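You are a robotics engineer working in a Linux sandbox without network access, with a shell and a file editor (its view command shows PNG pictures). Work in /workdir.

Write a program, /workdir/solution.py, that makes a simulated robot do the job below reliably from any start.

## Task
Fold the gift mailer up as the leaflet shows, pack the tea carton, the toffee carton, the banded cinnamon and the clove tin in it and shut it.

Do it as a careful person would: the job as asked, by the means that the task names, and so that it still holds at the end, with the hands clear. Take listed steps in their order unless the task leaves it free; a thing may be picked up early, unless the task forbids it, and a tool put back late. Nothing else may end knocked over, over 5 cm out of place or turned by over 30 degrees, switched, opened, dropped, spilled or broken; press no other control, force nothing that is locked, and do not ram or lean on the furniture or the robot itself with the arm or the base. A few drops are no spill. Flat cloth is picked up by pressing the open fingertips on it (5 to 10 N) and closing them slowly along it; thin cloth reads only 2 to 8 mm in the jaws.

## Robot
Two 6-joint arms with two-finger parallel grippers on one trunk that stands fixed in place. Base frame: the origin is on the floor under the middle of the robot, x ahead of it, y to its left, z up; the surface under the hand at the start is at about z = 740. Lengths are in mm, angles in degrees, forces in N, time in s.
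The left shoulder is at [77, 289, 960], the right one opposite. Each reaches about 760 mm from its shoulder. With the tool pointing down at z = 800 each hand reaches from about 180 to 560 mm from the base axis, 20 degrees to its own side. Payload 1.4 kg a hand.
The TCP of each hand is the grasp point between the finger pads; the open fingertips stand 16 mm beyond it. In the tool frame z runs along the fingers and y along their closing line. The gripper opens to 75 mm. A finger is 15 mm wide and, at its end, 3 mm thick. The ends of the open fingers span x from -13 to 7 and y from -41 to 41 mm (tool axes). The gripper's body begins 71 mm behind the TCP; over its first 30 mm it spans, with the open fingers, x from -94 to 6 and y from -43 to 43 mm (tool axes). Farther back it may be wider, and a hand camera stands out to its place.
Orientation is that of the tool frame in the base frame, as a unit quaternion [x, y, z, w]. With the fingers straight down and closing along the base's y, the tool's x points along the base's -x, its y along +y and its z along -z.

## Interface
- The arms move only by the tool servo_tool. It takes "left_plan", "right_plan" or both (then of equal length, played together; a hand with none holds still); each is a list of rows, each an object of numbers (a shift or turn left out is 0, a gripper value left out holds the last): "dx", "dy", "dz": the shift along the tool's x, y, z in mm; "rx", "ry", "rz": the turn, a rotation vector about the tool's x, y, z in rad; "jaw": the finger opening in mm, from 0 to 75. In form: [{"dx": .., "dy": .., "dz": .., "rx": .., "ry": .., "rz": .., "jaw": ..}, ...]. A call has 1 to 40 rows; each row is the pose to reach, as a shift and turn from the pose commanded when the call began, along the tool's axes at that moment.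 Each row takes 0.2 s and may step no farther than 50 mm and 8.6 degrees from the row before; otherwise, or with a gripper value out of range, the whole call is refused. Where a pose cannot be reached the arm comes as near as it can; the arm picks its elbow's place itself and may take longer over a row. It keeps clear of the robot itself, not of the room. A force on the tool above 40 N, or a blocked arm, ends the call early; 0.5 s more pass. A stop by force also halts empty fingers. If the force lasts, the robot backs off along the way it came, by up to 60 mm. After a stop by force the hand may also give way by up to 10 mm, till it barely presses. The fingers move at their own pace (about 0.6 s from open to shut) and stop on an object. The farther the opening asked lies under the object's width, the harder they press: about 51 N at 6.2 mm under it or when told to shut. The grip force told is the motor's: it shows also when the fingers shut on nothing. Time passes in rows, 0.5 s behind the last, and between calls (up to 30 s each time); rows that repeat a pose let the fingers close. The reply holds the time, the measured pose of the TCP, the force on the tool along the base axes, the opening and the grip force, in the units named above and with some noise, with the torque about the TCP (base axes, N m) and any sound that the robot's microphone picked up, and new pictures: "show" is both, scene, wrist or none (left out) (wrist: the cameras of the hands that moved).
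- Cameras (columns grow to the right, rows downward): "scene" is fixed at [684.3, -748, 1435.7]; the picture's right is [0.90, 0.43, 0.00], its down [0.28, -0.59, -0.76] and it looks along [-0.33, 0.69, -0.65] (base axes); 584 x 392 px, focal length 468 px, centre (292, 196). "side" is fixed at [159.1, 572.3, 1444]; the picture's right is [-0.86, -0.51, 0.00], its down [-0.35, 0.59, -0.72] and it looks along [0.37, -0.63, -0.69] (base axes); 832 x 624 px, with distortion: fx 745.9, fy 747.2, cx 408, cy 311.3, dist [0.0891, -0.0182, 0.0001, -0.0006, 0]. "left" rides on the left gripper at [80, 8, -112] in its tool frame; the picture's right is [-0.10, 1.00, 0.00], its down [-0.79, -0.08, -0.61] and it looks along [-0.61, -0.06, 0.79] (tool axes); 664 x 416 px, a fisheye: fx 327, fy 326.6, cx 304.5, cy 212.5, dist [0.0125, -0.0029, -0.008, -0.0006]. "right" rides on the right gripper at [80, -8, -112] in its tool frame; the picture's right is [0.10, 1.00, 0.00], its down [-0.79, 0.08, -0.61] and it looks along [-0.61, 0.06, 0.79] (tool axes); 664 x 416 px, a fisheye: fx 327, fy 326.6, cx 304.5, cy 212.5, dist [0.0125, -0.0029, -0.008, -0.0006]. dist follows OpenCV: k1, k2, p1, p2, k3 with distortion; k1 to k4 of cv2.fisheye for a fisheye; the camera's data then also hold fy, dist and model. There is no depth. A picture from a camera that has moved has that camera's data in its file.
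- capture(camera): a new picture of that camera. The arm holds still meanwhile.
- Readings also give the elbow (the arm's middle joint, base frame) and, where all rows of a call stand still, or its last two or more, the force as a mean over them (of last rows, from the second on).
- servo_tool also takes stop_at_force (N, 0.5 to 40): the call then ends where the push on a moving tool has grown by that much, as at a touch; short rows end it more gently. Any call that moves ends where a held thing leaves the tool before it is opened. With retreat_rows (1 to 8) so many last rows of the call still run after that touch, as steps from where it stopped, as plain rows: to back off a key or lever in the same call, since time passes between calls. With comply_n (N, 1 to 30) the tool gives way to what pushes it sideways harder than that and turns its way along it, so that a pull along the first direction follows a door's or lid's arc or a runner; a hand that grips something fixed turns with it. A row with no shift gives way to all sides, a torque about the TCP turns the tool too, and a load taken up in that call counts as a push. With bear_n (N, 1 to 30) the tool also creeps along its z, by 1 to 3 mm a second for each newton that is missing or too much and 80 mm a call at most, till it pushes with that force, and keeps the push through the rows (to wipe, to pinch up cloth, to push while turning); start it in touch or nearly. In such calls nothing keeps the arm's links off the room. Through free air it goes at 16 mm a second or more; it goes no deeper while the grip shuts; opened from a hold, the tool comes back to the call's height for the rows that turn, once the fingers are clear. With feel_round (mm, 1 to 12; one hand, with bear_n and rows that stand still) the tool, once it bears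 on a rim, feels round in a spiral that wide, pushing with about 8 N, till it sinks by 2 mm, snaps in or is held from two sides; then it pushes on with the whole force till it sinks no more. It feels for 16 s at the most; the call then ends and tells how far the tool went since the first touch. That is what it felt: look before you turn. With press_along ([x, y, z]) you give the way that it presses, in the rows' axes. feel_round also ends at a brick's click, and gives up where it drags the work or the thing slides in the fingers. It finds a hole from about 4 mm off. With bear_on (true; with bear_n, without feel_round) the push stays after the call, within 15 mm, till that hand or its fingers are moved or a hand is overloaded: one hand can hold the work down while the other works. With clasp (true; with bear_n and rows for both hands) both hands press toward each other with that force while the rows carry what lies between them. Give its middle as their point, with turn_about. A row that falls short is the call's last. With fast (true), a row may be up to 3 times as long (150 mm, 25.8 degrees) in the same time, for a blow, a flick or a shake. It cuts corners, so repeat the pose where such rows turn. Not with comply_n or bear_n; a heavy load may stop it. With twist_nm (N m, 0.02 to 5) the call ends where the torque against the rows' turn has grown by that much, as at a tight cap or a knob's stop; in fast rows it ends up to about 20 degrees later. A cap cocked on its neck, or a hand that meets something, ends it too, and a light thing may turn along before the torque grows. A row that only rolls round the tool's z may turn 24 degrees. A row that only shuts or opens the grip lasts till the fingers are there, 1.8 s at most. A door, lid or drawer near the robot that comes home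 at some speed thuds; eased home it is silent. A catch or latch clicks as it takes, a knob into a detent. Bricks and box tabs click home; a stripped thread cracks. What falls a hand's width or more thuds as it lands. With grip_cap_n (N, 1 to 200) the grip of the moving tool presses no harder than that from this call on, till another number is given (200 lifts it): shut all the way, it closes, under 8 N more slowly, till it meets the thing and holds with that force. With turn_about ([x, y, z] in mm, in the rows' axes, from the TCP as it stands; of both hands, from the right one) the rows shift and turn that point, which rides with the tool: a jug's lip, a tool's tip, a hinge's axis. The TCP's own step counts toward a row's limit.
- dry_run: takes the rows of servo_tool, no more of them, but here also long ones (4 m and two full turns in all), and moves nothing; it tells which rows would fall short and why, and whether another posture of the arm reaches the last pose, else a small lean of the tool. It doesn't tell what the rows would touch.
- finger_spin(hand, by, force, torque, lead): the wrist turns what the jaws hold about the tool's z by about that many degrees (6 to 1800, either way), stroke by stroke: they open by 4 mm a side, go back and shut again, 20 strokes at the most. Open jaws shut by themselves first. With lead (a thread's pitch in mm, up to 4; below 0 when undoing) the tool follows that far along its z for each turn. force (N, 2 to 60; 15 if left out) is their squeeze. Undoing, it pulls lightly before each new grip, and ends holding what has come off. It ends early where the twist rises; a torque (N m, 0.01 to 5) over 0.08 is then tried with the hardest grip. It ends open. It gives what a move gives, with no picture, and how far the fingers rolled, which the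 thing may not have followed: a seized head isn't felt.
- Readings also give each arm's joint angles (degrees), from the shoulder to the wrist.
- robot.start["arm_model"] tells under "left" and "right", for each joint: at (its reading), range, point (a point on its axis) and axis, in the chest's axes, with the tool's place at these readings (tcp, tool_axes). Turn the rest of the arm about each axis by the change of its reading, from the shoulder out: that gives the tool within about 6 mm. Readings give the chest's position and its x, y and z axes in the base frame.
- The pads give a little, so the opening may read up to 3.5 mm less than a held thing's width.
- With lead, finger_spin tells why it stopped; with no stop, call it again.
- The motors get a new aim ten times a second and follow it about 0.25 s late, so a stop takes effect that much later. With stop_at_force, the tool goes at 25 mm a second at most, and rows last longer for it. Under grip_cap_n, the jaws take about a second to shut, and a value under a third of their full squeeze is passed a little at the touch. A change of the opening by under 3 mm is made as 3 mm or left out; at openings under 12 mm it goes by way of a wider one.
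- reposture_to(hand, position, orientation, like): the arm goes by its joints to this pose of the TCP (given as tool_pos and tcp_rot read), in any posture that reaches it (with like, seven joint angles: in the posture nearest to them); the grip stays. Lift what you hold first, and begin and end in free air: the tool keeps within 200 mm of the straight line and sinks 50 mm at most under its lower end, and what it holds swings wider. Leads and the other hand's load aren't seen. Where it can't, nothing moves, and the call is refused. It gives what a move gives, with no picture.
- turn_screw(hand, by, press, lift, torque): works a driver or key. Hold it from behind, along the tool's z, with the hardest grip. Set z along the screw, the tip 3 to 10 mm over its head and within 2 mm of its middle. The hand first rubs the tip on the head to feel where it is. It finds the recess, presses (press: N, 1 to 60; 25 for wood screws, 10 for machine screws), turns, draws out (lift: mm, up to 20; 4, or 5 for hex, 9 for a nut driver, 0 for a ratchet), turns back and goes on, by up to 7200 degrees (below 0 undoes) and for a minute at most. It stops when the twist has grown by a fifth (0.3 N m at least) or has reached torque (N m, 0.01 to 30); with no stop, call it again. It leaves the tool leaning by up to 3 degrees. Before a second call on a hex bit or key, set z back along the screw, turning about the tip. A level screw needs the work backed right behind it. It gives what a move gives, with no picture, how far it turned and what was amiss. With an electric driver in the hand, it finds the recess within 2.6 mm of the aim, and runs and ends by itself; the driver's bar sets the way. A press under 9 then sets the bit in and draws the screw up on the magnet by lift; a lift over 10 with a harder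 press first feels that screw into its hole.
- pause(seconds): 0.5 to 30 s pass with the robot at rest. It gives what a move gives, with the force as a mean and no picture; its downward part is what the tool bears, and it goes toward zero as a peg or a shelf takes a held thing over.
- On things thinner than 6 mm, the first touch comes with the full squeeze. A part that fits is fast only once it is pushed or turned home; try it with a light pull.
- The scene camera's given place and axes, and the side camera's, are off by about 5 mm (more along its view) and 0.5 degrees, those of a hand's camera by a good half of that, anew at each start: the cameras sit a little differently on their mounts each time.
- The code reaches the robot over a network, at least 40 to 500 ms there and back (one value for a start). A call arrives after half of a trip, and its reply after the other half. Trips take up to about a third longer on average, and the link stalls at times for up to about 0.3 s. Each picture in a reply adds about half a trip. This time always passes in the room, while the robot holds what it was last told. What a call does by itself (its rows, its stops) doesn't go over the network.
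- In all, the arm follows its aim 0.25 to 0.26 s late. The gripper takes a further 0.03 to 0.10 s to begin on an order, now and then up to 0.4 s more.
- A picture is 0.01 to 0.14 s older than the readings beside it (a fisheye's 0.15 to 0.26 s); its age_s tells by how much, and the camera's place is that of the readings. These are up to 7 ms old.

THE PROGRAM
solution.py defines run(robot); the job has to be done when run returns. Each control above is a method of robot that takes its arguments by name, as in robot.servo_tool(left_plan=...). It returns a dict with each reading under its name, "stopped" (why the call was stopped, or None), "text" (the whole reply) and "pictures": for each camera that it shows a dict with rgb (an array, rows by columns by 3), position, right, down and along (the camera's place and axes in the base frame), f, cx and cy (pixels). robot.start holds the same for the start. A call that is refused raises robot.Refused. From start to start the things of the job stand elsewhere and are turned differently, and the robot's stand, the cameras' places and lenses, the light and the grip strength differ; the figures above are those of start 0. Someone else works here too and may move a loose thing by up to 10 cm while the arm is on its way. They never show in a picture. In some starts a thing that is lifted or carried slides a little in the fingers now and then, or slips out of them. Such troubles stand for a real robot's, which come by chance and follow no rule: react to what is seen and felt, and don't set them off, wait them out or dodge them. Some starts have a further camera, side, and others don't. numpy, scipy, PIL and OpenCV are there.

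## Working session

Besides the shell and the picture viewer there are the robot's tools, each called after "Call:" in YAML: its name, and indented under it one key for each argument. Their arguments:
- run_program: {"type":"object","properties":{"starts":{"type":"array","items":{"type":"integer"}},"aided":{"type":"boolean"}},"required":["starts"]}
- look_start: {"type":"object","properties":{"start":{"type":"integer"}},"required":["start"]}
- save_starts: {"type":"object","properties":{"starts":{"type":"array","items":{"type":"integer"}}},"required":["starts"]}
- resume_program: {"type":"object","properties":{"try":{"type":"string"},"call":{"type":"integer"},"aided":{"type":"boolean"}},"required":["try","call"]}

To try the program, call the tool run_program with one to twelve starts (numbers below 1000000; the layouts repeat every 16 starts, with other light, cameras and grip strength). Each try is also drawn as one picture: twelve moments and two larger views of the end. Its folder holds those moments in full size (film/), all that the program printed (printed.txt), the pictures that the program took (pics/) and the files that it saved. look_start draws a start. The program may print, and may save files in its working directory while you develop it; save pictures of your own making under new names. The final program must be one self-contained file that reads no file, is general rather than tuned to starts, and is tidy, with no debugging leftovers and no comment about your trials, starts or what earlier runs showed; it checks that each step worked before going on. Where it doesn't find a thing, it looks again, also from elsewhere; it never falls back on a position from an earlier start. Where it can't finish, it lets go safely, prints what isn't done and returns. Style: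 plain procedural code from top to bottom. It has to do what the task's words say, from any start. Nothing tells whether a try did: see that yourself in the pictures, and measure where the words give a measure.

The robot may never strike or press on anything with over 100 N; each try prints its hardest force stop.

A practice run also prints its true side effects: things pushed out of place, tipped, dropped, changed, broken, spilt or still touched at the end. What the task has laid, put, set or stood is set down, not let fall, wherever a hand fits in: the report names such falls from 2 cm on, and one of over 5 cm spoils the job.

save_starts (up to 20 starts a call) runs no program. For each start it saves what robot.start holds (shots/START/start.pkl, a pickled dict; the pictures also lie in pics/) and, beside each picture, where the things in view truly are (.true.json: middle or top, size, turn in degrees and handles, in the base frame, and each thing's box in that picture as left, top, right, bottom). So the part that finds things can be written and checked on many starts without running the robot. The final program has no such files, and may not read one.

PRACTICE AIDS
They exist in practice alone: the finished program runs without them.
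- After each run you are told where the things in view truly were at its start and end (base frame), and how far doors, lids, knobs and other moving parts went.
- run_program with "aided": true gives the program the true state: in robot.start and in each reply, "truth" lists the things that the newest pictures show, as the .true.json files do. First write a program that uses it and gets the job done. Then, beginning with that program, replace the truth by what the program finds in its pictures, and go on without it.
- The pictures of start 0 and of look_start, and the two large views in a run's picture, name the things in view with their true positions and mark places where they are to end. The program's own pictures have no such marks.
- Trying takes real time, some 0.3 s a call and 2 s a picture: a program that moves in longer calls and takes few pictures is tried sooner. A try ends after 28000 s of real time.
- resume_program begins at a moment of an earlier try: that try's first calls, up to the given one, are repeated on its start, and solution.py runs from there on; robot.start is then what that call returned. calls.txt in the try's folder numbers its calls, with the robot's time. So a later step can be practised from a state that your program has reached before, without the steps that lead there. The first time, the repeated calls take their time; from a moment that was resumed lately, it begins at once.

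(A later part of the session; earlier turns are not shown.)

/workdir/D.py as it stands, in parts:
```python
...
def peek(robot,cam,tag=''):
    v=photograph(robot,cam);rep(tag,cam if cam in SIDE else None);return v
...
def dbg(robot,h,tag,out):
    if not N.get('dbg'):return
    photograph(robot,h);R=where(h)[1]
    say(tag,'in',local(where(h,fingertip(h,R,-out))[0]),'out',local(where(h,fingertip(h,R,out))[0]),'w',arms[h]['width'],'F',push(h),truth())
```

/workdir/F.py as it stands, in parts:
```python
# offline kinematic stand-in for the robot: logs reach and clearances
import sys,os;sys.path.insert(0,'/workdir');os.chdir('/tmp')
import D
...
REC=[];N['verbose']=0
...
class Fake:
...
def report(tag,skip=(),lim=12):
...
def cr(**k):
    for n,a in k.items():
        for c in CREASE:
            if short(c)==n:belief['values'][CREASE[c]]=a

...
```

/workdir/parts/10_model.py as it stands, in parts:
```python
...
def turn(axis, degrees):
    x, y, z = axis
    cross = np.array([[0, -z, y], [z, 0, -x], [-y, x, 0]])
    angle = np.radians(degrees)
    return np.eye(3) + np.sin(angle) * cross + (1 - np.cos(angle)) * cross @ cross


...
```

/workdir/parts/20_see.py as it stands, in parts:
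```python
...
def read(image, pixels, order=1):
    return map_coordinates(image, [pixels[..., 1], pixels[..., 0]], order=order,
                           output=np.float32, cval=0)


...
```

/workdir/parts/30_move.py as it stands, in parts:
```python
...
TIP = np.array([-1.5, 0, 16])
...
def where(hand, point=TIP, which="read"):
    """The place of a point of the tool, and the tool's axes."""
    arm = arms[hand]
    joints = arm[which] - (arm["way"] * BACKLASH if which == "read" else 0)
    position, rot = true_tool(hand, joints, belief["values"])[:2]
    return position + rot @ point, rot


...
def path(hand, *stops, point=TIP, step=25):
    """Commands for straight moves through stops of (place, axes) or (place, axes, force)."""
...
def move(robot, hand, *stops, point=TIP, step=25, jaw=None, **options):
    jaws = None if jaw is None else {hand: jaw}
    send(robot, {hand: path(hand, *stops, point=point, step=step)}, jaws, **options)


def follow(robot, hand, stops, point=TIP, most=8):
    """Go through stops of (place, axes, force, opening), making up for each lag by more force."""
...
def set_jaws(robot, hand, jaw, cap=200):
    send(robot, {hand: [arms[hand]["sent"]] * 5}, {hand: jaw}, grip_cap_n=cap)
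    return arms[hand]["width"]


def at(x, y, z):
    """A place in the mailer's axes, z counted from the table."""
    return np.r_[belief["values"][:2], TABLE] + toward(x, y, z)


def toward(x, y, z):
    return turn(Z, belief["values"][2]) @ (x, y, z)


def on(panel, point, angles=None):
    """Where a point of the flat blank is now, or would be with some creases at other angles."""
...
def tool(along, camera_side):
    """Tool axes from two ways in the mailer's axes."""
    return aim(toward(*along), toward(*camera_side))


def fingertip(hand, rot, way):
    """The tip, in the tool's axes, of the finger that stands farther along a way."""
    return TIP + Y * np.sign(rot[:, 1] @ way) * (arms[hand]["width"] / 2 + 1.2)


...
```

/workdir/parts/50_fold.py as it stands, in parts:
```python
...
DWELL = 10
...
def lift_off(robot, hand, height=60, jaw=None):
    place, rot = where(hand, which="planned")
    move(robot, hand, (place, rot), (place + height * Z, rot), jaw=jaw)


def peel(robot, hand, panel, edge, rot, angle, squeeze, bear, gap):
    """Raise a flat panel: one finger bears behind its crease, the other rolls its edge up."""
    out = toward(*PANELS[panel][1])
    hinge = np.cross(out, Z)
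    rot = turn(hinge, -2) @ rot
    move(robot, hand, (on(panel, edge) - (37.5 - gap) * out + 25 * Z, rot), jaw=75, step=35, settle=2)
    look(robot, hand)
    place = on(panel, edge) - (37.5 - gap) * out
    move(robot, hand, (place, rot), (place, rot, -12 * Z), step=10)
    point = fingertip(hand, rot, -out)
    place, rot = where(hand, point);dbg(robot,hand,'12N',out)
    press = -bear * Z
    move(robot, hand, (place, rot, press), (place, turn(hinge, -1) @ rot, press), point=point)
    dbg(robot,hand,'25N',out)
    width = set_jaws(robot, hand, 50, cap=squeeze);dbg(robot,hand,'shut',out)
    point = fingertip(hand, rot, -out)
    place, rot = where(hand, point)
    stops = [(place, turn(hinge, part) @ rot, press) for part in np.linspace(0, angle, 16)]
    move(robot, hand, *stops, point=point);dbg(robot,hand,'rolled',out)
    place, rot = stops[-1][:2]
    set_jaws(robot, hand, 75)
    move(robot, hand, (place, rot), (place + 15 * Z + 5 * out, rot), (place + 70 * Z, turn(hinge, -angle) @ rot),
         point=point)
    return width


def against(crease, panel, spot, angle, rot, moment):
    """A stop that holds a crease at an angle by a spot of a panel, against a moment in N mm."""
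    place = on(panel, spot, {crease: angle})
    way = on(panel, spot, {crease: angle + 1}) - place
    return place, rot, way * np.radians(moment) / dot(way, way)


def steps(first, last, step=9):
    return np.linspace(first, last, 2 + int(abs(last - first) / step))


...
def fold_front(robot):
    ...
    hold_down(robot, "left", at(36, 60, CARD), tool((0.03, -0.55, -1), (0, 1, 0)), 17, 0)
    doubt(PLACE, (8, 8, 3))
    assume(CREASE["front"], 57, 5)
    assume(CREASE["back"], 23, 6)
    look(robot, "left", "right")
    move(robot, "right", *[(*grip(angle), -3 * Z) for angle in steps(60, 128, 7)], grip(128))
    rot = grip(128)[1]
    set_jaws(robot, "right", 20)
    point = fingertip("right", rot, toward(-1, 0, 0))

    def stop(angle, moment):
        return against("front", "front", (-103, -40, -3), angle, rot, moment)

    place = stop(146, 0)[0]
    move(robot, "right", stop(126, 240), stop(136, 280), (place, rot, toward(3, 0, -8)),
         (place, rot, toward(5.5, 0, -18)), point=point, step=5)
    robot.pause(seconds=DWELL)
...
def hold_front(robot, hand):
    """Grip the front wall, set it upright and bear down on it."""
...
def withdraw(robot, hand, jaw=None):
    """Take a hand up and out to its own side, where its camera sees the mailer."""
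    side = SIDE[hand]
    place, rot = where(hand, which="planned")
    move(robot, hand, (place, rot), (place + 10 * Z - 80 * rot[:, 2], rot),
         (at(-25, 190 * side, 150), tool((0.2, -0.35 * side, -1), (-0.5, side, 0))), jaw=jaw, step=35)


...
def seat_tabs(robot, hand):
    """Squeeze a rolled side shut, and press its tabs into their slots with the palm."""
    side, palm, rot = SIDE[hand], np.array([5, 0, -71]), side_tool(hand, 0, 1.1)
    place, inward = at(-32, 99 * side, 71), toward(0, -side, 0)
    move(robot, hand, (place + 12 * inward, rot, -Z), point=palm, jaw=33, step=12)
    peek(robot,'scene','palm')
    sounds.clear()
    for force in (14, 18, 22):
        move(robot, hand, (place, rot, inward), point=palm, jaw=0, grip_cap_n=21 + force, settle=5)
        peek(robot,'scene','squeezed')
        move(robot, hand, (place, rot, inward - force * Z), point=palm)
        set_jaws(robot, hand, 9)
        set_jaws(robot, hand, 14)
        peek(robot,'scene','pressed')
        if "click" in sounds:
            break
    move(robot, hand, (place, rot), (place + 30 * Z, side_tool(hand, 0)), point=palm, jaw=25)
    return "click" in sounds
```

```bash
cd /workdir && cat > parts/70_shut.py <<'E'


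# ---------------------------------------------------------------- shutting

def fold_wing(robot, hand, angle=160):
    """Draw a wing round with one finger, then squeeze it against the lid to set."""
    side, wing = SIDE[hand], hand + " wing"
    rot = tool((0, -side, -0.36), (0, 0, -1))
    point = fingertip(rot, toward(-1, 0, 0), 56)

    def stop(angle, moment):
        return against(wing, wing, (176, 131 * side, -3), angle, rot, moment)

    start = belief["values"][CREASE[wing]]
    place = stop(start - 28, 0)[0]
    outside = at(0, 200 * side, 0) - at(0, 0, 0) - toward(0, side, 0) * dot(place - at(0, 0, 0), toward(0, side, 0))
    move(robot, hand, (place + outside + 30 * Z, rot), (place, rot), point=point, jaw=56, step=35)
    move(robot, hand, *[stop(part, 90) for part in steps(start, 125, 8)], point=point, step=10)
    peek(robot,'scene','125')
    jaw = 3 + 38 * np.tan(np.radians(180 - angle))
    middle = on("lid", (176, 55 * side, jaw / 2 - CARD / 2))
    move(robot, hand, (middle, rot), jaw=jaw, grip_cap_n=200, settle=3)
    robot.pause(seconds=DWELL)
    peek(robot,'scene','max')
    move(robot, hand, (stop(135, 0)[0], rot), point=fingertip(rot, toward(-1, 0, 0), 36), jaw=36)
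    move(robot, hand, *[stop(part, 0) for part in steps(125, 85, 10)],
         (stop(85, 0)[0] + toward(0, 80 * side, 30), rot), point=point, jaw=56)


def fold_tuck(robot):
    """Grip the tuck flap and crease it, no farther than needed: its spring keeps the lid shut."""
    def grip(angle):
        return (on("tuck", (262, -50, 0), {"tuck": angle}),
                turn(toward(0, -1, 0), angle) @ tool((0, 0.6, -1), (0, -1, 0)))

    place, rot = grip(0)
    move(robot, "right", (at(0, -190, 290), rot), (place - 65 * rot[:, 2], rot), (place, rot), jaw=50,
         step=30)
    width = set_jaws(robot, "right", 0, cap=30)
    move(robot, "right", *[grip(angle) for angle in steps(0, 72, 6)])
    peek(robot,'scene','72')
    rot = grip(72)[1]
    point = fingertip(rot, Z, 32)

    def stop(angle, moment):
        place, _, force = against("tuck", "tuck", (265, -50, -3), angle, rot, moment)
        return place, rot, force + toward(moment / 150, 0, 0), 32

    follow(robot, "right", [stop(angle, 180) for angle in (74, 88, 102, 116)], point)
    peek(robot,'scene','116')
    move(robot, "right", *[stop(angle, 0)[:2] for angle in steps(105, 62)], point=point)
    place = stop(62, 0)[0]
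    move(robot, "right", (place - 60 * grip(62)[1][:, 2], rot), point=point, jaw=45)
    return width


def shut_lid(robot):
    """Cradle the tuck flap's crease between the fingertips, lead the flap in and press the lid home."""
    def stop(lid, tuck, slack):
        near = on("tuck", (265, -15, -3), {"lid": lid, "tuck": tuck})
        span = on("lid", (200, -15, -3), {"lid": lid}) - near
        pitch = max(span[2] / dot(span, toward(1, 0, 0)), 0.1)
        rot, jaw = tool((pitch, 0.1, -1), (0, -1, 0)), min(np.linalg.norm(span) - 3 + slack, 75)
        force = min(230 / dot(at(56.5, 0, 0) - near, toward(1, 0, 0)), 4.5)
        return near - rot @ (fingertip(rot, -span, jaw) - TIP), rot, -force * Z, jaw

    place, rot, _, jaw = stop(0, 55, 30)
    move(robot, "right", (at(-30, -60, 270), rot), (place + 50 * Z, rot), (place, rot), jaw=jaw, step=30)
    for st in [stop(3, 85, 30), stop(10, 103, 28), stop(22, 105, 20), stop(34, 108, 8),
                           stop(43, 114, 0), stop(51, 116, 0), stop(59, 116, 0), stop(67, 114, 0)]:
        follow(robot, "right",[st]);peek(robot,'scene')
    rot = tool((0.12, 0.1, -1), (0, -1, 0))
    point = fingertip(rot, toward(1, 0, 0), 50)
    stops = [(on("lid", (200, -15, -2), {"lid": lid}), rot, -3 * Z) for lid in (68, 75, 82, 90)]
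    move(robot, "right", *stops, point=point, jaw=50, step=10)
    peek(robot,'scene','90')
    move(robot, "right", (stops[-1][0], rot, -12 * Z), point=point, settle=3)
    peek(robot,'scene','pressed')
    lift_off(robot, "right", 70)
E
python - <<'E'
import re
s=open('parts/30_move.py').read()
s=s.replace('''def fingertip(hand, rot, way):
    """The tip, in the tool's axes, of the finger that stands farther along a way."""
    return TIP + Y * np.sign(rot[:, 1] @ way) * (arms[hand]["width"] / 2 + 1.2)''','''def fingertip(rot, way, jaw):
    """The tip, in the tool's axes, of the finger that stands farther along a way."""
    return TIP + Y * np.sign(rot[:, 1] @ way) * (jaw / 2 + 1.2)''')
open('parts/30_move.py','w').write(s)
s=open('parts/50_fold.py').read()
s=s.replace('''    point = fingertip(hand, rot, -out)
    place, rot = where(hand, point);dbg(robot,hand,'12N',out)''','''    point = fingertip(rot, -out, 75)
    place, rot = where(hand, point)''').replace("    dbg(robot,hand,'25N',out)\n","").replace(";dbg(robot,hand,'shut',out)","").replace(";dbg(robot,hand,'rolled',out)","")
s=s.replace("point = fingertip(hand, rot, -out)","point = fingertip(rot, -out, width)").replace('fingertip("right", rot, toward(-1, 0, 0))','fingertip(rot, toward(-1, 0, 0), 20)')
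s=s.replace('''    place, rot = where(hand, which="planned")
    move(robot, hand, (place, rot), (place + 10 * Z - 80 * rot[:, 2], rot),''','''    place, rot = where(hand, which="planned")
    if jaw:
        set_jaws(robot, hand, jaw)
    move(robot, hand, (place, rot), (place + 10 * Z - 80 * rot[:, 2], rot),''').replace("(-0.5, side, 0))), jaw=jaw, step=35)","(-0.5, side, 0))), step=35)")
s=re.sub(r"    +peek\(robot,'scene','(rolled|palm|squeezed|pressed)'\)\n","",s).replace("grip_cap_n=21 + force, settle=5","grip_cap_n=21 + force, settle=7")
open('parts/50_fold.py','w').write(s)
E
cat > /tmp/t7.py <<'E'
import sys;sys.path.insert(0,'/workdir')
from F import *
D.follow=lambda robot,hand,stops,point=TIP:[D.move(robot,hand,s[:3],point=point,jaw=s[3],step=12) for s in stops]
box=dict(front=90,back=89,lfe=90,rfe=90,lbe=90,rbe=90,li=90,lt=90,lo=90,ri=90,rt=90,ro=90)
for x,yaw in ((380,-4),(400,5)):
  r=Fake(x,0,yaw,**box)
  withdraw(r,'left');withdraw(r,'right');REC.clear()
  for h in SIDE:
    hold_front(r,OTHER[h]);REC.clear();fold_wing(r,h);report('wing',skip=(h[0]+'w',),lim=15);cr(**{h[0]+'w':95});withdraw(r,h);report('wd',lim=15)
    if h=='left':withdraw(r,'right',45);REC.clear()
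  fold_tuck(r);report('tuck',skip=('tuck',),lim=15);cr(tuck=65);withdraw(r,'left',45);report('wd',lim=15)
  shut_lid(r);report('shut',skip=('tuck','lid','lw','rw'),lim=15)
E
python /tmp/t7.py
```

```text
Traceback (most recent call last):
  File "/tmp/t7.py", line 9, in <module>
    hold_front(r,OTHER[h]);REC.clear();fold_wing(r,h);report('wing',skip=(h[0]+'w',),lim=15);cr(**{h[0]+'w':95});withdraw(r,h);report('wd',lim=15)
                                       ~~~~~~~~~^^^^^
  File "/workdir/parts/70_shut.py", line 17, in fold_wing
    move(robot, hand, (place + outside + 30 * Z, rot), (place, rot), point=point, jaw=56, step=35)
    ~~~~^^^^^^^^^^^^^^^^^^^^^^^^^^^^^^^^^^^^^^^^^^^^^^^^^^^^^^^^^^^^^^^^^^^^^^^^^^^^^^^^^^^^^^^^^^
  File "/workdir/D.py", line 117, in move
    _move(robot,hand,*a,**k)
    ~~~~~^^^^^^^^^^^^^^^^^^^
  File "/workdir/parts/30_move.py", line 162, in move
    send(robot, {hand: path(hand, *stops, point=point, step=step)}, jaws, **options)
                       ~~~~^^^^^^^^^^^^^^^^^^^^^^^^^^^^^^^^^^^^^^
  File "/workdir/parts/30_move.py", line 89, in path
    joints = reach(hand, place + (goal - place) * part,
  File "/workdir/parts/30_move.py", line 65, in reach
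    raise Trouble(f"the {hand} hand cannot reach {np.round(place)}")
D.Trouble: the left hand cannot reach [473. 194. 891.]
```

```bash
cd /workdir; ls; cat parts/10_model.py parts/20_see.py
```

```text
D.py
F.py
L.py
__pycache__
dev.py
kin.py
last.sh
lib0.py
parts
pics
runs
s0.pkl
shots
show.py
solution.py
start0
import re

import cv2
import numpy as np
from scipy.ndimage import gaussian_filter, gaussian_filter1d, map_coordinates
from scipy.spatial.transform import Rotation

TABLE = 740.0
CARD = 2.8
X, Y, Z = np.eye(3)
SIDE = {"left": 1, "right": -1}
OTHER = {"left": "right", "right": "left"}


def unit(vector):
    return vector / (np.linalg.norm(vector, axis=-1, keepdims=True) + 1e-12)


def dot(a, b):
    return np.sum(a * b, axis=-1)


def turn(axis, degrees):
    x, y, z = axis
    cross = np.array([[0, -z, y], [z, 0, -x], [-y, x, 0]])
    angle = np.radians(degrees)
    return np.eye(3) + np.sin(angle) * cross + (1 - np.cos(angle)) * cross @ cross


def wrap(degrees, period=360):
    return (degrees + period / 2) % period - period / 2


# ---------------------------------------------------------------- the arms

JOINT_POINTS = np.array([[60, 0, 960], [80, 0, 960], [80, 0, 1224], [325, 0, 1284],
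                         [325, 0, 1210], [325, 0, 1174.0]]) - 300 * Y
JOINT_AXES = np.array([Z, Y, Y, Y, -X, -Z])
JOINT_ZERO = np.array([0, 0, 90, 90, 90, 0.0])
JOINT_LOW = np.array([-148, -88, 2, -88, 2, -118.0])
JOINT_HIGH = np.array([173, 118, 175, 88, 178, 118.0])
TOOL_ZERO = np.array([281, -300, 1043.7])
TOOL_DOWN = np.diag([-1, 1, -1.0])


def forward(hand, joints):
    """TCP, tool axes, and a point on and the direction of each joint's axis."""
    rot, shift, points, axes = np.eye(3), np.zeros(3), [], []
    for point, axis, angle in zip(JOINT_POINTS, JOINT_AXES, joints - JOINT_ZERO):
        points.append(rot @ point + shift)
        axes.append(rot @ axis)
        step = turn(axis, angle)
        shift = shift + rot @ (point - step @ point)
        rot = rot @ step
    mirror = np.diag([1, -SIDE[hand], 1])
    return (mirror @ (rot @ TOOL_ZERO + shift), mirror @ rot @ TOOL_DOWN @ mirror,
            np.array(points) @ mirror, -SIDE[hand] * np.array(axes) @ mirror)


def inverse(hand, position, rot):
    """Joint angles for a tool pose, and the room left to the nearest limit."""
    mirror = np.diag([1, -SIDE[hand], 1])
    position, rot = mirror @ position, mirror @ rot @ mirror
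    wrist = position - 166.3 * rot[:, 2] - 44 * rot[:, 0] - JOINT_POINTS[0]
    swing = np.degrees(np.arctan2(wrist[1], wrist[0]))
    rot = turn(Z, -swing) @ rot
    pitch = np.arctan2(-rot[0, 2], -rot[2, 2])
    lean = -np.degrees(np.arcsin(np.clip(rot[1, 2], -1, 1)))
    rest = (turn(Y, np.degrees(pitch)) @ turn(-X, lean)).T @ rot @ TOOL_DOWN
    out = np.hypot(wrist[0], wrist[1]) - 20 + 74 * np.sin(pitch)
    up = wrist[2] + 74 * np.cos(pitch)
    upper, fore, span = 264, np.hypot(245, 60), np.hypot(out, up)
    bend = np.arccos(np.clip((span**2 - upper**2 - fore**2) / (2 * upper * fore), -1, 1))
    shoulder = np.arctan2(out, up) - np.arctan2(fore * np.sin(bend), upper + fore * np.cos(bend))
    elbow = bend + np.arctan2(60, 245)
    joints = np.r_[swing, np.degrees([shoulder, elbow, pitch + np.pi - shoulder - elbow]),
                   90 + lean, -np.degrees(np.arctan2(rest[1, 0], rest[0, 0]))]
    return joints, min((joints - JOINT_LOW).min(), (JOINT_HIGH - joints).min(),
                       upper + fore - span)


# -------------------------------------------------------------- the mailer
# Its own axes: x from the front wall to the lid, y to the left, z up.

def mirrored(half):
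    return half + [(x, -y) for x, y in half[::-1]]


def lay_out_panels():
    """Each panel's parent, its way out from its crease, that crease's place, and its outline."""
    panels = {
        "base": (None, X, 0, mirrored([(-56.5, 103.2), (56.5, 103.2)])),
        "front": ("base", -X, 56.5, mirrored(
            [(-56.5, 100), (-119.2, 100), (-119.2, 10), (-113, 8), (-109.5, 3)])),
        "back": ("base", X, 56.5, mirrored([(56.5, 100), (119.5, 100)])),
        "lid": ("back", X, 119.5, mirrored([(119.5, 92), (229.5, 92)])),
        "tuck": ("lid", X, 229.5, mirrored(
            [(229.5, 87.8), (264, 87.8), (275, 85), (283.5, 77), (286.3, 66)])),
    }
    ear = np.array([(59, 100), (59, 152), (102, 152), (115.6, 128), (117, 100)])
    wing = [(120, 92), (124.4, 104.4), (135, 120.3), (152, 135.4), (171, 146), (204, 146),
            (223.6, 92)]
    inner = [(54, 173), (51, 233.7), (41, 233.7), (39, 236.5), (21, 236.5), (19, 233.7)]
    for side, sign in SIDE.items():
        for name, parent, crease, outline in [
            ("front ear", "front", 100, ear * (-1, 1)),
            ("back ear", "back", 100, ear),
            ("wing", "lid", 92, wing),
            ("outer", "base", 103.2,
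             [(58.2, 103.2), (58.2, 166.3), (-58.2, 166.3), (-58.2, 103.2)]),
            ("top", side + " outer", 166.3, [(54, 166.3), (54, 173), (-54, 173), (-54, 166.3)]),
            ("inner", side + " top", 173, inner + [(-x, y) for x, y in inner[::-1]]),
        ]:
            panels[f"{side} {name}"] = (parent, sign * Y, crease, np.array(outline) * (1, sign))
    return panels


PANELS = lay_out_panels()
NAMES = list(PANELS)
PARENTS = [NAMES.index(panel[0]) if panel[0] else -1 for panel in PANELS.values()]
SLOTS = [np.array([(18.3, 94.3), (41.7, 94.3), (41.7, 98.7), (18.3, 98.7)]) * (a, b)
         for a in (1, -1) for b in (1, -1)]


def draw_blank():
    """The flat blank as a map of panel numbers, two cells a millimetre."""
    chart = np.full((1200, 1200), -1, np.int16)
    shapes = [(panel[3], number) for number, panel in enumerate(PANELS.values())]
    for outline, number in shapes + [(slot, -1) for slot in SLOTS]:
        cv2.fillPoly(chart, [np.int32(np.round(np.array(outline) * 2 + 600))], number)
    return chart


BLANK = draw_blank()


def panel_at(flat):
    cell = np.clip(np.round(flat[..., :2] * 2 + 600), 0, 1199).astype(int)
    return BLANK[cell[..., 1], cell[..., 0]]


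def sample_edges():
    """Points along all edges: panel, place, outward normal, and whether it is a crease."""
    rows = []
    shapes = [(panel[3], number) for number, panel in enumerate(PANELS.values())]
    for outline, number in shapes + [(slot, 0) for slot in SLOTS]:
        corners = np.c_[np.array(outline, float), np.zeros(len(outline))]
        for a, b in zip(corners, np.roll(corners, -1, axis=0)):
            count = int(np.linalg.norm(b - a) / 4)
            for point in a + np.outer((np.arange(count) + 0.5) / max(count, 1), b - a):
                normal = unit(np.cross(b - a, Z))
                if panel_at(point - 1.5 * normal) != number:
                    normal = -normal
                beyond = panel_at(point + 1.5 * normal)
                if beyond < 0 or PARENTS[beyond] != number:
                    rows.append((number, point, normal, beyond >= 0 and beyond == PARENTS[number]))
    return [np.array(column) for column in zip(*rows)]


EDGE_PANEL, EDGE_POINT, EDGE_NORMAL, EDGE_CREASE = sample_edges()

# What is estimated: the mailer's place, its creases, and the errors of joints and cameras.
PLACE = slice(0, 3)
CREASE = {name: 2 + number for number, name in enumerate(NAMES) if number}
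BUILD = {"left": slice(19, 32), "right": slice(32, 45)}
PLAY = {"left": slice(45, 51), "right": slice(51, 57)}
MOUNT = {"left": slice(57, 63), "right": slice(63, 69), "scene": slice(69, 75),
         "side": slice(75, 81)}


def panel_frames(values):
    """For each panel the turn and shift that take the flat blank to the room."""
    rots = [turn(Z, values[2])]
    shifts = [np.array([values[0], values[1], TABLE + CARD / 2])]
    for name, parent in zip(NAMES[1:], PARENTS[1:]):
        out, crease = PANELS[name][1:3]
        step = turn((out[1], -out[0], 0), values[CREASE[name]])
        shifts.append(shifts[parent] + rots[parent] @ (out - step @ out) * crease)
        rots.append(rots[parent] @ step)
    return np.array(rots), np.array(shifts)


def card_hits(frames, eye, points):
    """How far from the eye each ray through the points meets each panel (inf for a miss)."""
    rots, shifts = frames
    eyes = np.einsum("kji,kj->ki", rots, eye - shifts)[:, None]
    rays = np.einsum("kji,nj->kni", rots, unit(points - eye))
    far = -eyes[..., 2] / (rays[..., 2] + 1e-9)
    hit = panel_at(eyes + far[..., None] * rays) == np.arange(len(NAMES))[:, None]
    return np.where(hit & (far > 0), far, np.inf)


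# ------------------------------------------------------------------ seeing

CARD_HUE = np.array([0.07, 0.085])
TABLE_HUE = np.array([-0.135, 0.015])
JOINT_PLAY = np.array([0.1, 0.12, 0.12, 0.25, 0.25, 0.25])
BACKLASH = np.array([0.17, 0.08, 0.06, 0.06, 0.1, 0.06])
belief = {}
arms = {}


def start_belief():
    build = [1, 1.5, 1.5, 2.5, 1.5, 1.5, 5, 5, 5, 3, 3, 0.7, 0.7]
    spread = np.r_[300, 300, 90, np.full(16, 0.2), build, build, JOINT_PLAY, JOINT_PLAY,
                   np.tile([2.5, 2.5, 4, 0.35, 0.35, 0.35], 2), np.tile([5, 5, 8, 0.5, 0.5, 0.5], 2)]
    belief.update(values=np.zeros(len(spread)), cover=np.diag(spread**2))


def assume(index, value, spread):
    """Forget what was known of some estimates and start them anew."""
    belief["values"][index] = value
    belief["cover"][index, :] = belief["cover"][:, index] = 0
    doubt(index, spread)


def doubt(index, spread):
    index = np.arange(len(belief["values"]))[index]
    belief["cover"][index, index] += np.square(spread)


def true_tool(hand, joints, values):
    """Where the tool really is: the joints' zeros, the arm's seat and its links are all off."""
    error = values[BUILD[hand]]
    position, rot, points, axes = forward(hand, joints + error[:6] + values[PLAY[hand]])
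    slides = np.vstack([X, Y, Z, unit(points[2] - points[1]), unit(points[3] - points[2])])
    seat = turn(X, error[11]) @ turn(Y, error[12])
    position = points[0] + seat @ (position + error[6:11] @ slides - points[0])
    return position, seat @ rot, points, axes, slides


def take_view(name, picture):
    """A picture with its hue, its masks of card and table, and the joints behind it."""
    rgb = gaussian_filter(picture["rgb"].astype(np.float32), (0.7, 0.7, 0))
    light = rgb.sum(axis=2) + 20
    hue = (rgb[..., :2] - rgb[..., 1:]) / light[..., None]
    card = (np.linalg.norm(hue - CARD_HUE, axis=2) < 0.045) & (light > 80)
    table = np.linalg.norm(hue - TABLE_HUE, axis=2) < 0.06
    view = dict(picture, name=name, hue=hue, light=light, card=card, table=table)
    if name in SIDE:
        arm = arms[name]
        view.update(read=forward(name, arm["read"]), joints=arm["read"] - arm["way"] * BACKLASH)
    return view


def true_camera(view, values):
    """A camera's place and axes, with the estimated errors taken out."""
    name = view["name"]
    eye, axes = np.array(view["position"]), np.c_[view["right"], view["down"], view["along"]]
    if name in SIDE:
        position, rot = true_tool(name, view["joints"], values)[:2]
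        change = rot @ view["read"][1].T
        eye, axes = position + change @ (eye - view["read"][0]), change @ axes
    error = values[MOUNT[name]]
    return eye + axes @ error[:3], axes @ Rotation.from_rotvec(np.radians(error[3:])).as_matrix()


def project(view, camera, points):
    local = (points - camera[0]) @ camera[1]
    radius = np.hypot(local[..., 0], local[..., 1]) + 1e-9
    angle = np.arctan2(radius, local[..., 2])
    k = view.get("dist", np.zeros(5))
    if view.get("model") == "fisheye":
        bent = np.minimum(angle, 1.3) * np.polyval(np.r_[k[::-1], 1], np.minimum(angle, 1.3)**2)
    else:
        bent = np.tan(np.minimum(angle, 0.9))
        bent = bent * (1 + k[0] * bent**2 + k[1] * bent**4)
    focal = np.array([view["f"], view.get("fy", view["f"])])
    return local[..., :2] * (bent / radius)[..., None] * focal + (view["cx"], view["cy"])


def read(image, pixels, order=1):
    return map_coordinates(image, [pixels[..., 1], pixels[..., 0]], order=order,
                           output=np.float32, cval=0)


def visible_edges(values, eye):
    """The mailer's edge points in sight: panel, place, way across, and what lies behind."""
    frames = rots, shifts = panel_frames(values)
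    rot = rots[EDGE_PANEL]
    points = np.einsum("nij,nj->ni", rot, EDGE_POINT) + shifts[EDGE_PANEL]
    normal, face = np.einsum("nij,nj->ni", rot, EDGE_NORMAL), rot[:, :, 2]
    ray = unit(points - eye)
    across = unit(np.cross(np.cross(face, normal), ray))
    across *= np.sign(dot(across, normal))[:, None]
    hidden = card_hits(frames, eye, points).min(axis=0) < dot(points - eye, ray) - 5
    free = np.isinf(card_hits(frames, eye, points + 4 * across).min(axis=0)) & ~EDGE_CREASE
    skin = np.where(free | (dot(normal, ray) > 0), np.sign(dot(across, face)), 0)
    skin = np.where(EDGE_CREASE, -np.sign(dot(face, ray)), skin)
    points = points + face * (skin * CARD / 2)[:, None]
    return EDGE_PANEL[~hidden], points[~hidden], across[~hidden], free[~hidden]


def match_edges(view, values, reach):
    """Find the edges within reach pixels of where they are expected; the misses are in mm."""
    camera = true_camera(view, values)
    panel, points, across, free = visible_edges(values, camera[0])
    pixels = project(view, camera, points)
    way = project(view, camera, points + across) - pixels
    scale = np.linalg.norm(way, axis=1) + 1e-9
    steps = np.arange(-reach - 5, reach + 5.1, 0.5)
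    lines = pixels[:, None] + steps[:, None] * unit(way)[:, None]
    card, table = read(view["card"], lines, 0), read(view["table"], lines, 0)
    inside = np.maximum(card[:, :-20], card[:, 4:-16])
    red = read(view["hue"][..., 0], lines)
    rim = (red[:, 7:-13] - red[:, 13:-7]) * inside * np.maximum(table[:, 20:], table[:, 16:-4])
    shade = np.log(read(view["light"], lines) + 1)
    line = gaussian_filter1d(np.abs(shade[:, 8:-12] - shade[:, 12:-8]), 3, axis=1)
    line *= inside * np.maximum(card[:, 20:], card[:, 16:-4]) * (reach <= 6)
    strength = np.where(free[:, None], rim / 0.07, line / 0.04)
    best = strength.argmax(axis=1)
    near = np.abs(np.arange(strength.shape[1]) - best[:, None]) <= 4
    weight = near * np.maximum(strength - 0.6 * strength.max(axis=1, keepdims=True), 0)
    miss = weight @ steps[10:-10] / (weight.sum(axis=1) + 1e-9) / scale
    found = (strength.max(axis=1) > 1) & (best > 0) & (best < strength.shape[1] - 1)
    noise = np.where(free, 0.4, 1.2) + 1 / scale
    return panel[found], points[found], across[found], miss[found], noise[found], scale[found]


def sensitivity(view, values, points, across, panel=None):
    """How far the points seem to shift across their edges for a unit of each estimate."""
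    def lever(point, axis):
        return np.radians(dot(across, np.cross(axis, points - point)))

    name = view["name"]
    table = np.zeros((len(points), len(values)))
    eye, axes = true_camera(view, values)
    table[:, MOUNT[name]] = -np.c_[across @ axes, np.transpose([lever(eye, a) for a in axes.T])]
    if panel is None:
        return table
    if name in SIDE:
        pivots, axes, slides = true_tool(name, view["joints"], values)[2:]
        table[:, PLAY[name]] = -np.transpose([lever(*joint) for joint in zip(pivots, axes)])
        table[:, BUILD[name]] = np.c_[table[:, PLAY[name]], -across @ slides.T,
                                      -lever(pivots[0], X), -lever(pivots[0], Y)]
    rots, shifts = panel_frames(values)
    table[:, PLACE] = np.c_[across[:, :2], lever(shifts[0], Z)]
    chain = panel.copy()
    while chain.max(initial=0) > 0:
        for number in np.unique(chain[chain > 0]):
            out, crease = PANELS[NAMES[number]][1:3]
            swing = lever(rots[number] @ out * crease + shifts[number],
                          rots[number] @ np.cross(out, Z))
            table[chain == number, CREASE[NAMES[number]]] = swing[chain == number]
        chain = np.where(chain > 0, np.take(PARENTS, chain), 0)
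    return table


def fit_views(views, reaches=(20, 12, 6, 4, 3, 3)):
    """Improve the belief by the edges in these views."""
    prior, values = np.linalg.inv(belief["cover"]), belief["values"].copy()
    for reach in reaches:
        found = [match_edges(view, values, reach) for view in views]
        table = np.vstack([sensitivity(view, values, points, across, panel)
                           for view, (panel, points, across, *_) in zip(views, found)])
        miss, noise, scale = (np.concatenate(column) for column in list(zip(*found))[3:])
        step = np.zeros(len(values))
        for width in (reach / 2, reach / 4, reach / 5):
            weight = 1 / (1 + ((miss - table @ step) * scale / width)**2) / (2 * noise)**2
            known = prior + table.T @ (table * weight[:, None])
            step = np.linalg.solve(known, table.T @ (weight * miss)
                                   + prior @ (belief["values"] - values))
        values += step
    belief.update(values=values, cover=np.linalg.inv(known))
    return len(miss), np.median(np.abs(miss - table @ step) * scale)


def measure(table, miss, noise):
    """Improve the belief by measurements with these sensitivities."""
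    cover = belief["cover"]
    gain = cover @ table.T @ np.linalg.inv(table @ cover @ table.T + noise**2 * np.eye(len(miss)))
    belief.update(values=belief["values"] + gain @ miss, cover=cover - gain @ table @ cover)


def find_fingertip(brightness, pixel):
    """The middle of the topmost part of the dark finger near a pixel."""
    column, row = np.int32(pixel) - (28, 32)
    patch = brightness[row:row + 58, column:column + 57].astype(float)
    dark, light = np.percentile(patch[-8:], 10), np.percentile(patch[:24], 25)
    share = np.clip((light - patch) / (light - dark + 1e-6) * 2 - 0.5, 0, 1)
    solid = cv2.morphologyEx(np.uint8(share > 0.5), cv2.MORPH_OPEN, np.ones((3, 3)))
    count, labels = cv2.connectedComponents(solid)
    if count < 2 or light < dark + 25:
        return None
    finger = labels == np.bincount(labels[-1], minlength=count)[1:].argmax() + 1
    if finger[:3].any() or not 120 < finger.sum() < 1600:
        return None
    share *= cv2.dilate(np.uint8(finger), np.ones((5, 5)))
    above = np.cumsum(share.sum(axis=1)) - share.sum(axis=1)
    share *= np.clip((30 - above) / (share.sum(axis=1) + 1e-6), 0, 1)[:, None]
    return np.tensordot(np.indices(share.shape)[::-1], share) / share.sum() + (column, row)


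def fit_fingertips(views):
    """Learn how a hand's camera sits from the open fingertips, which are dark in all its views."""
    view, values = views[-1], belief["values"]
    brightness = np.max([view["rgb"] for view in views], axis=(0, 3))
    position, rot = true_tool(view["name"], view["joints"], values)[:2]
    camera = true_camera(view, values)
    tables, misses = [], []
    for point in position + np.array([[5, -38.9, 15], [5, 38.9, 15]]) @ rot.T:
        pixel = project(view, camera, point)
        seen = find_fingertip(brightness, pixel)
        if seen is None:
            return False
        across = aim(point - camera[0], camera[1][:, 0]).T[:2]
        misses.append(np.linalg.solve((project(view, camera, point + across) - pixel).T,
                                      seen - pixel))
        tables.append(sensitivity(view, values, np.array([point, point]), across))
    measure(np.vstack(tables), np.concatenate(misses), 0.3)
    return True
```

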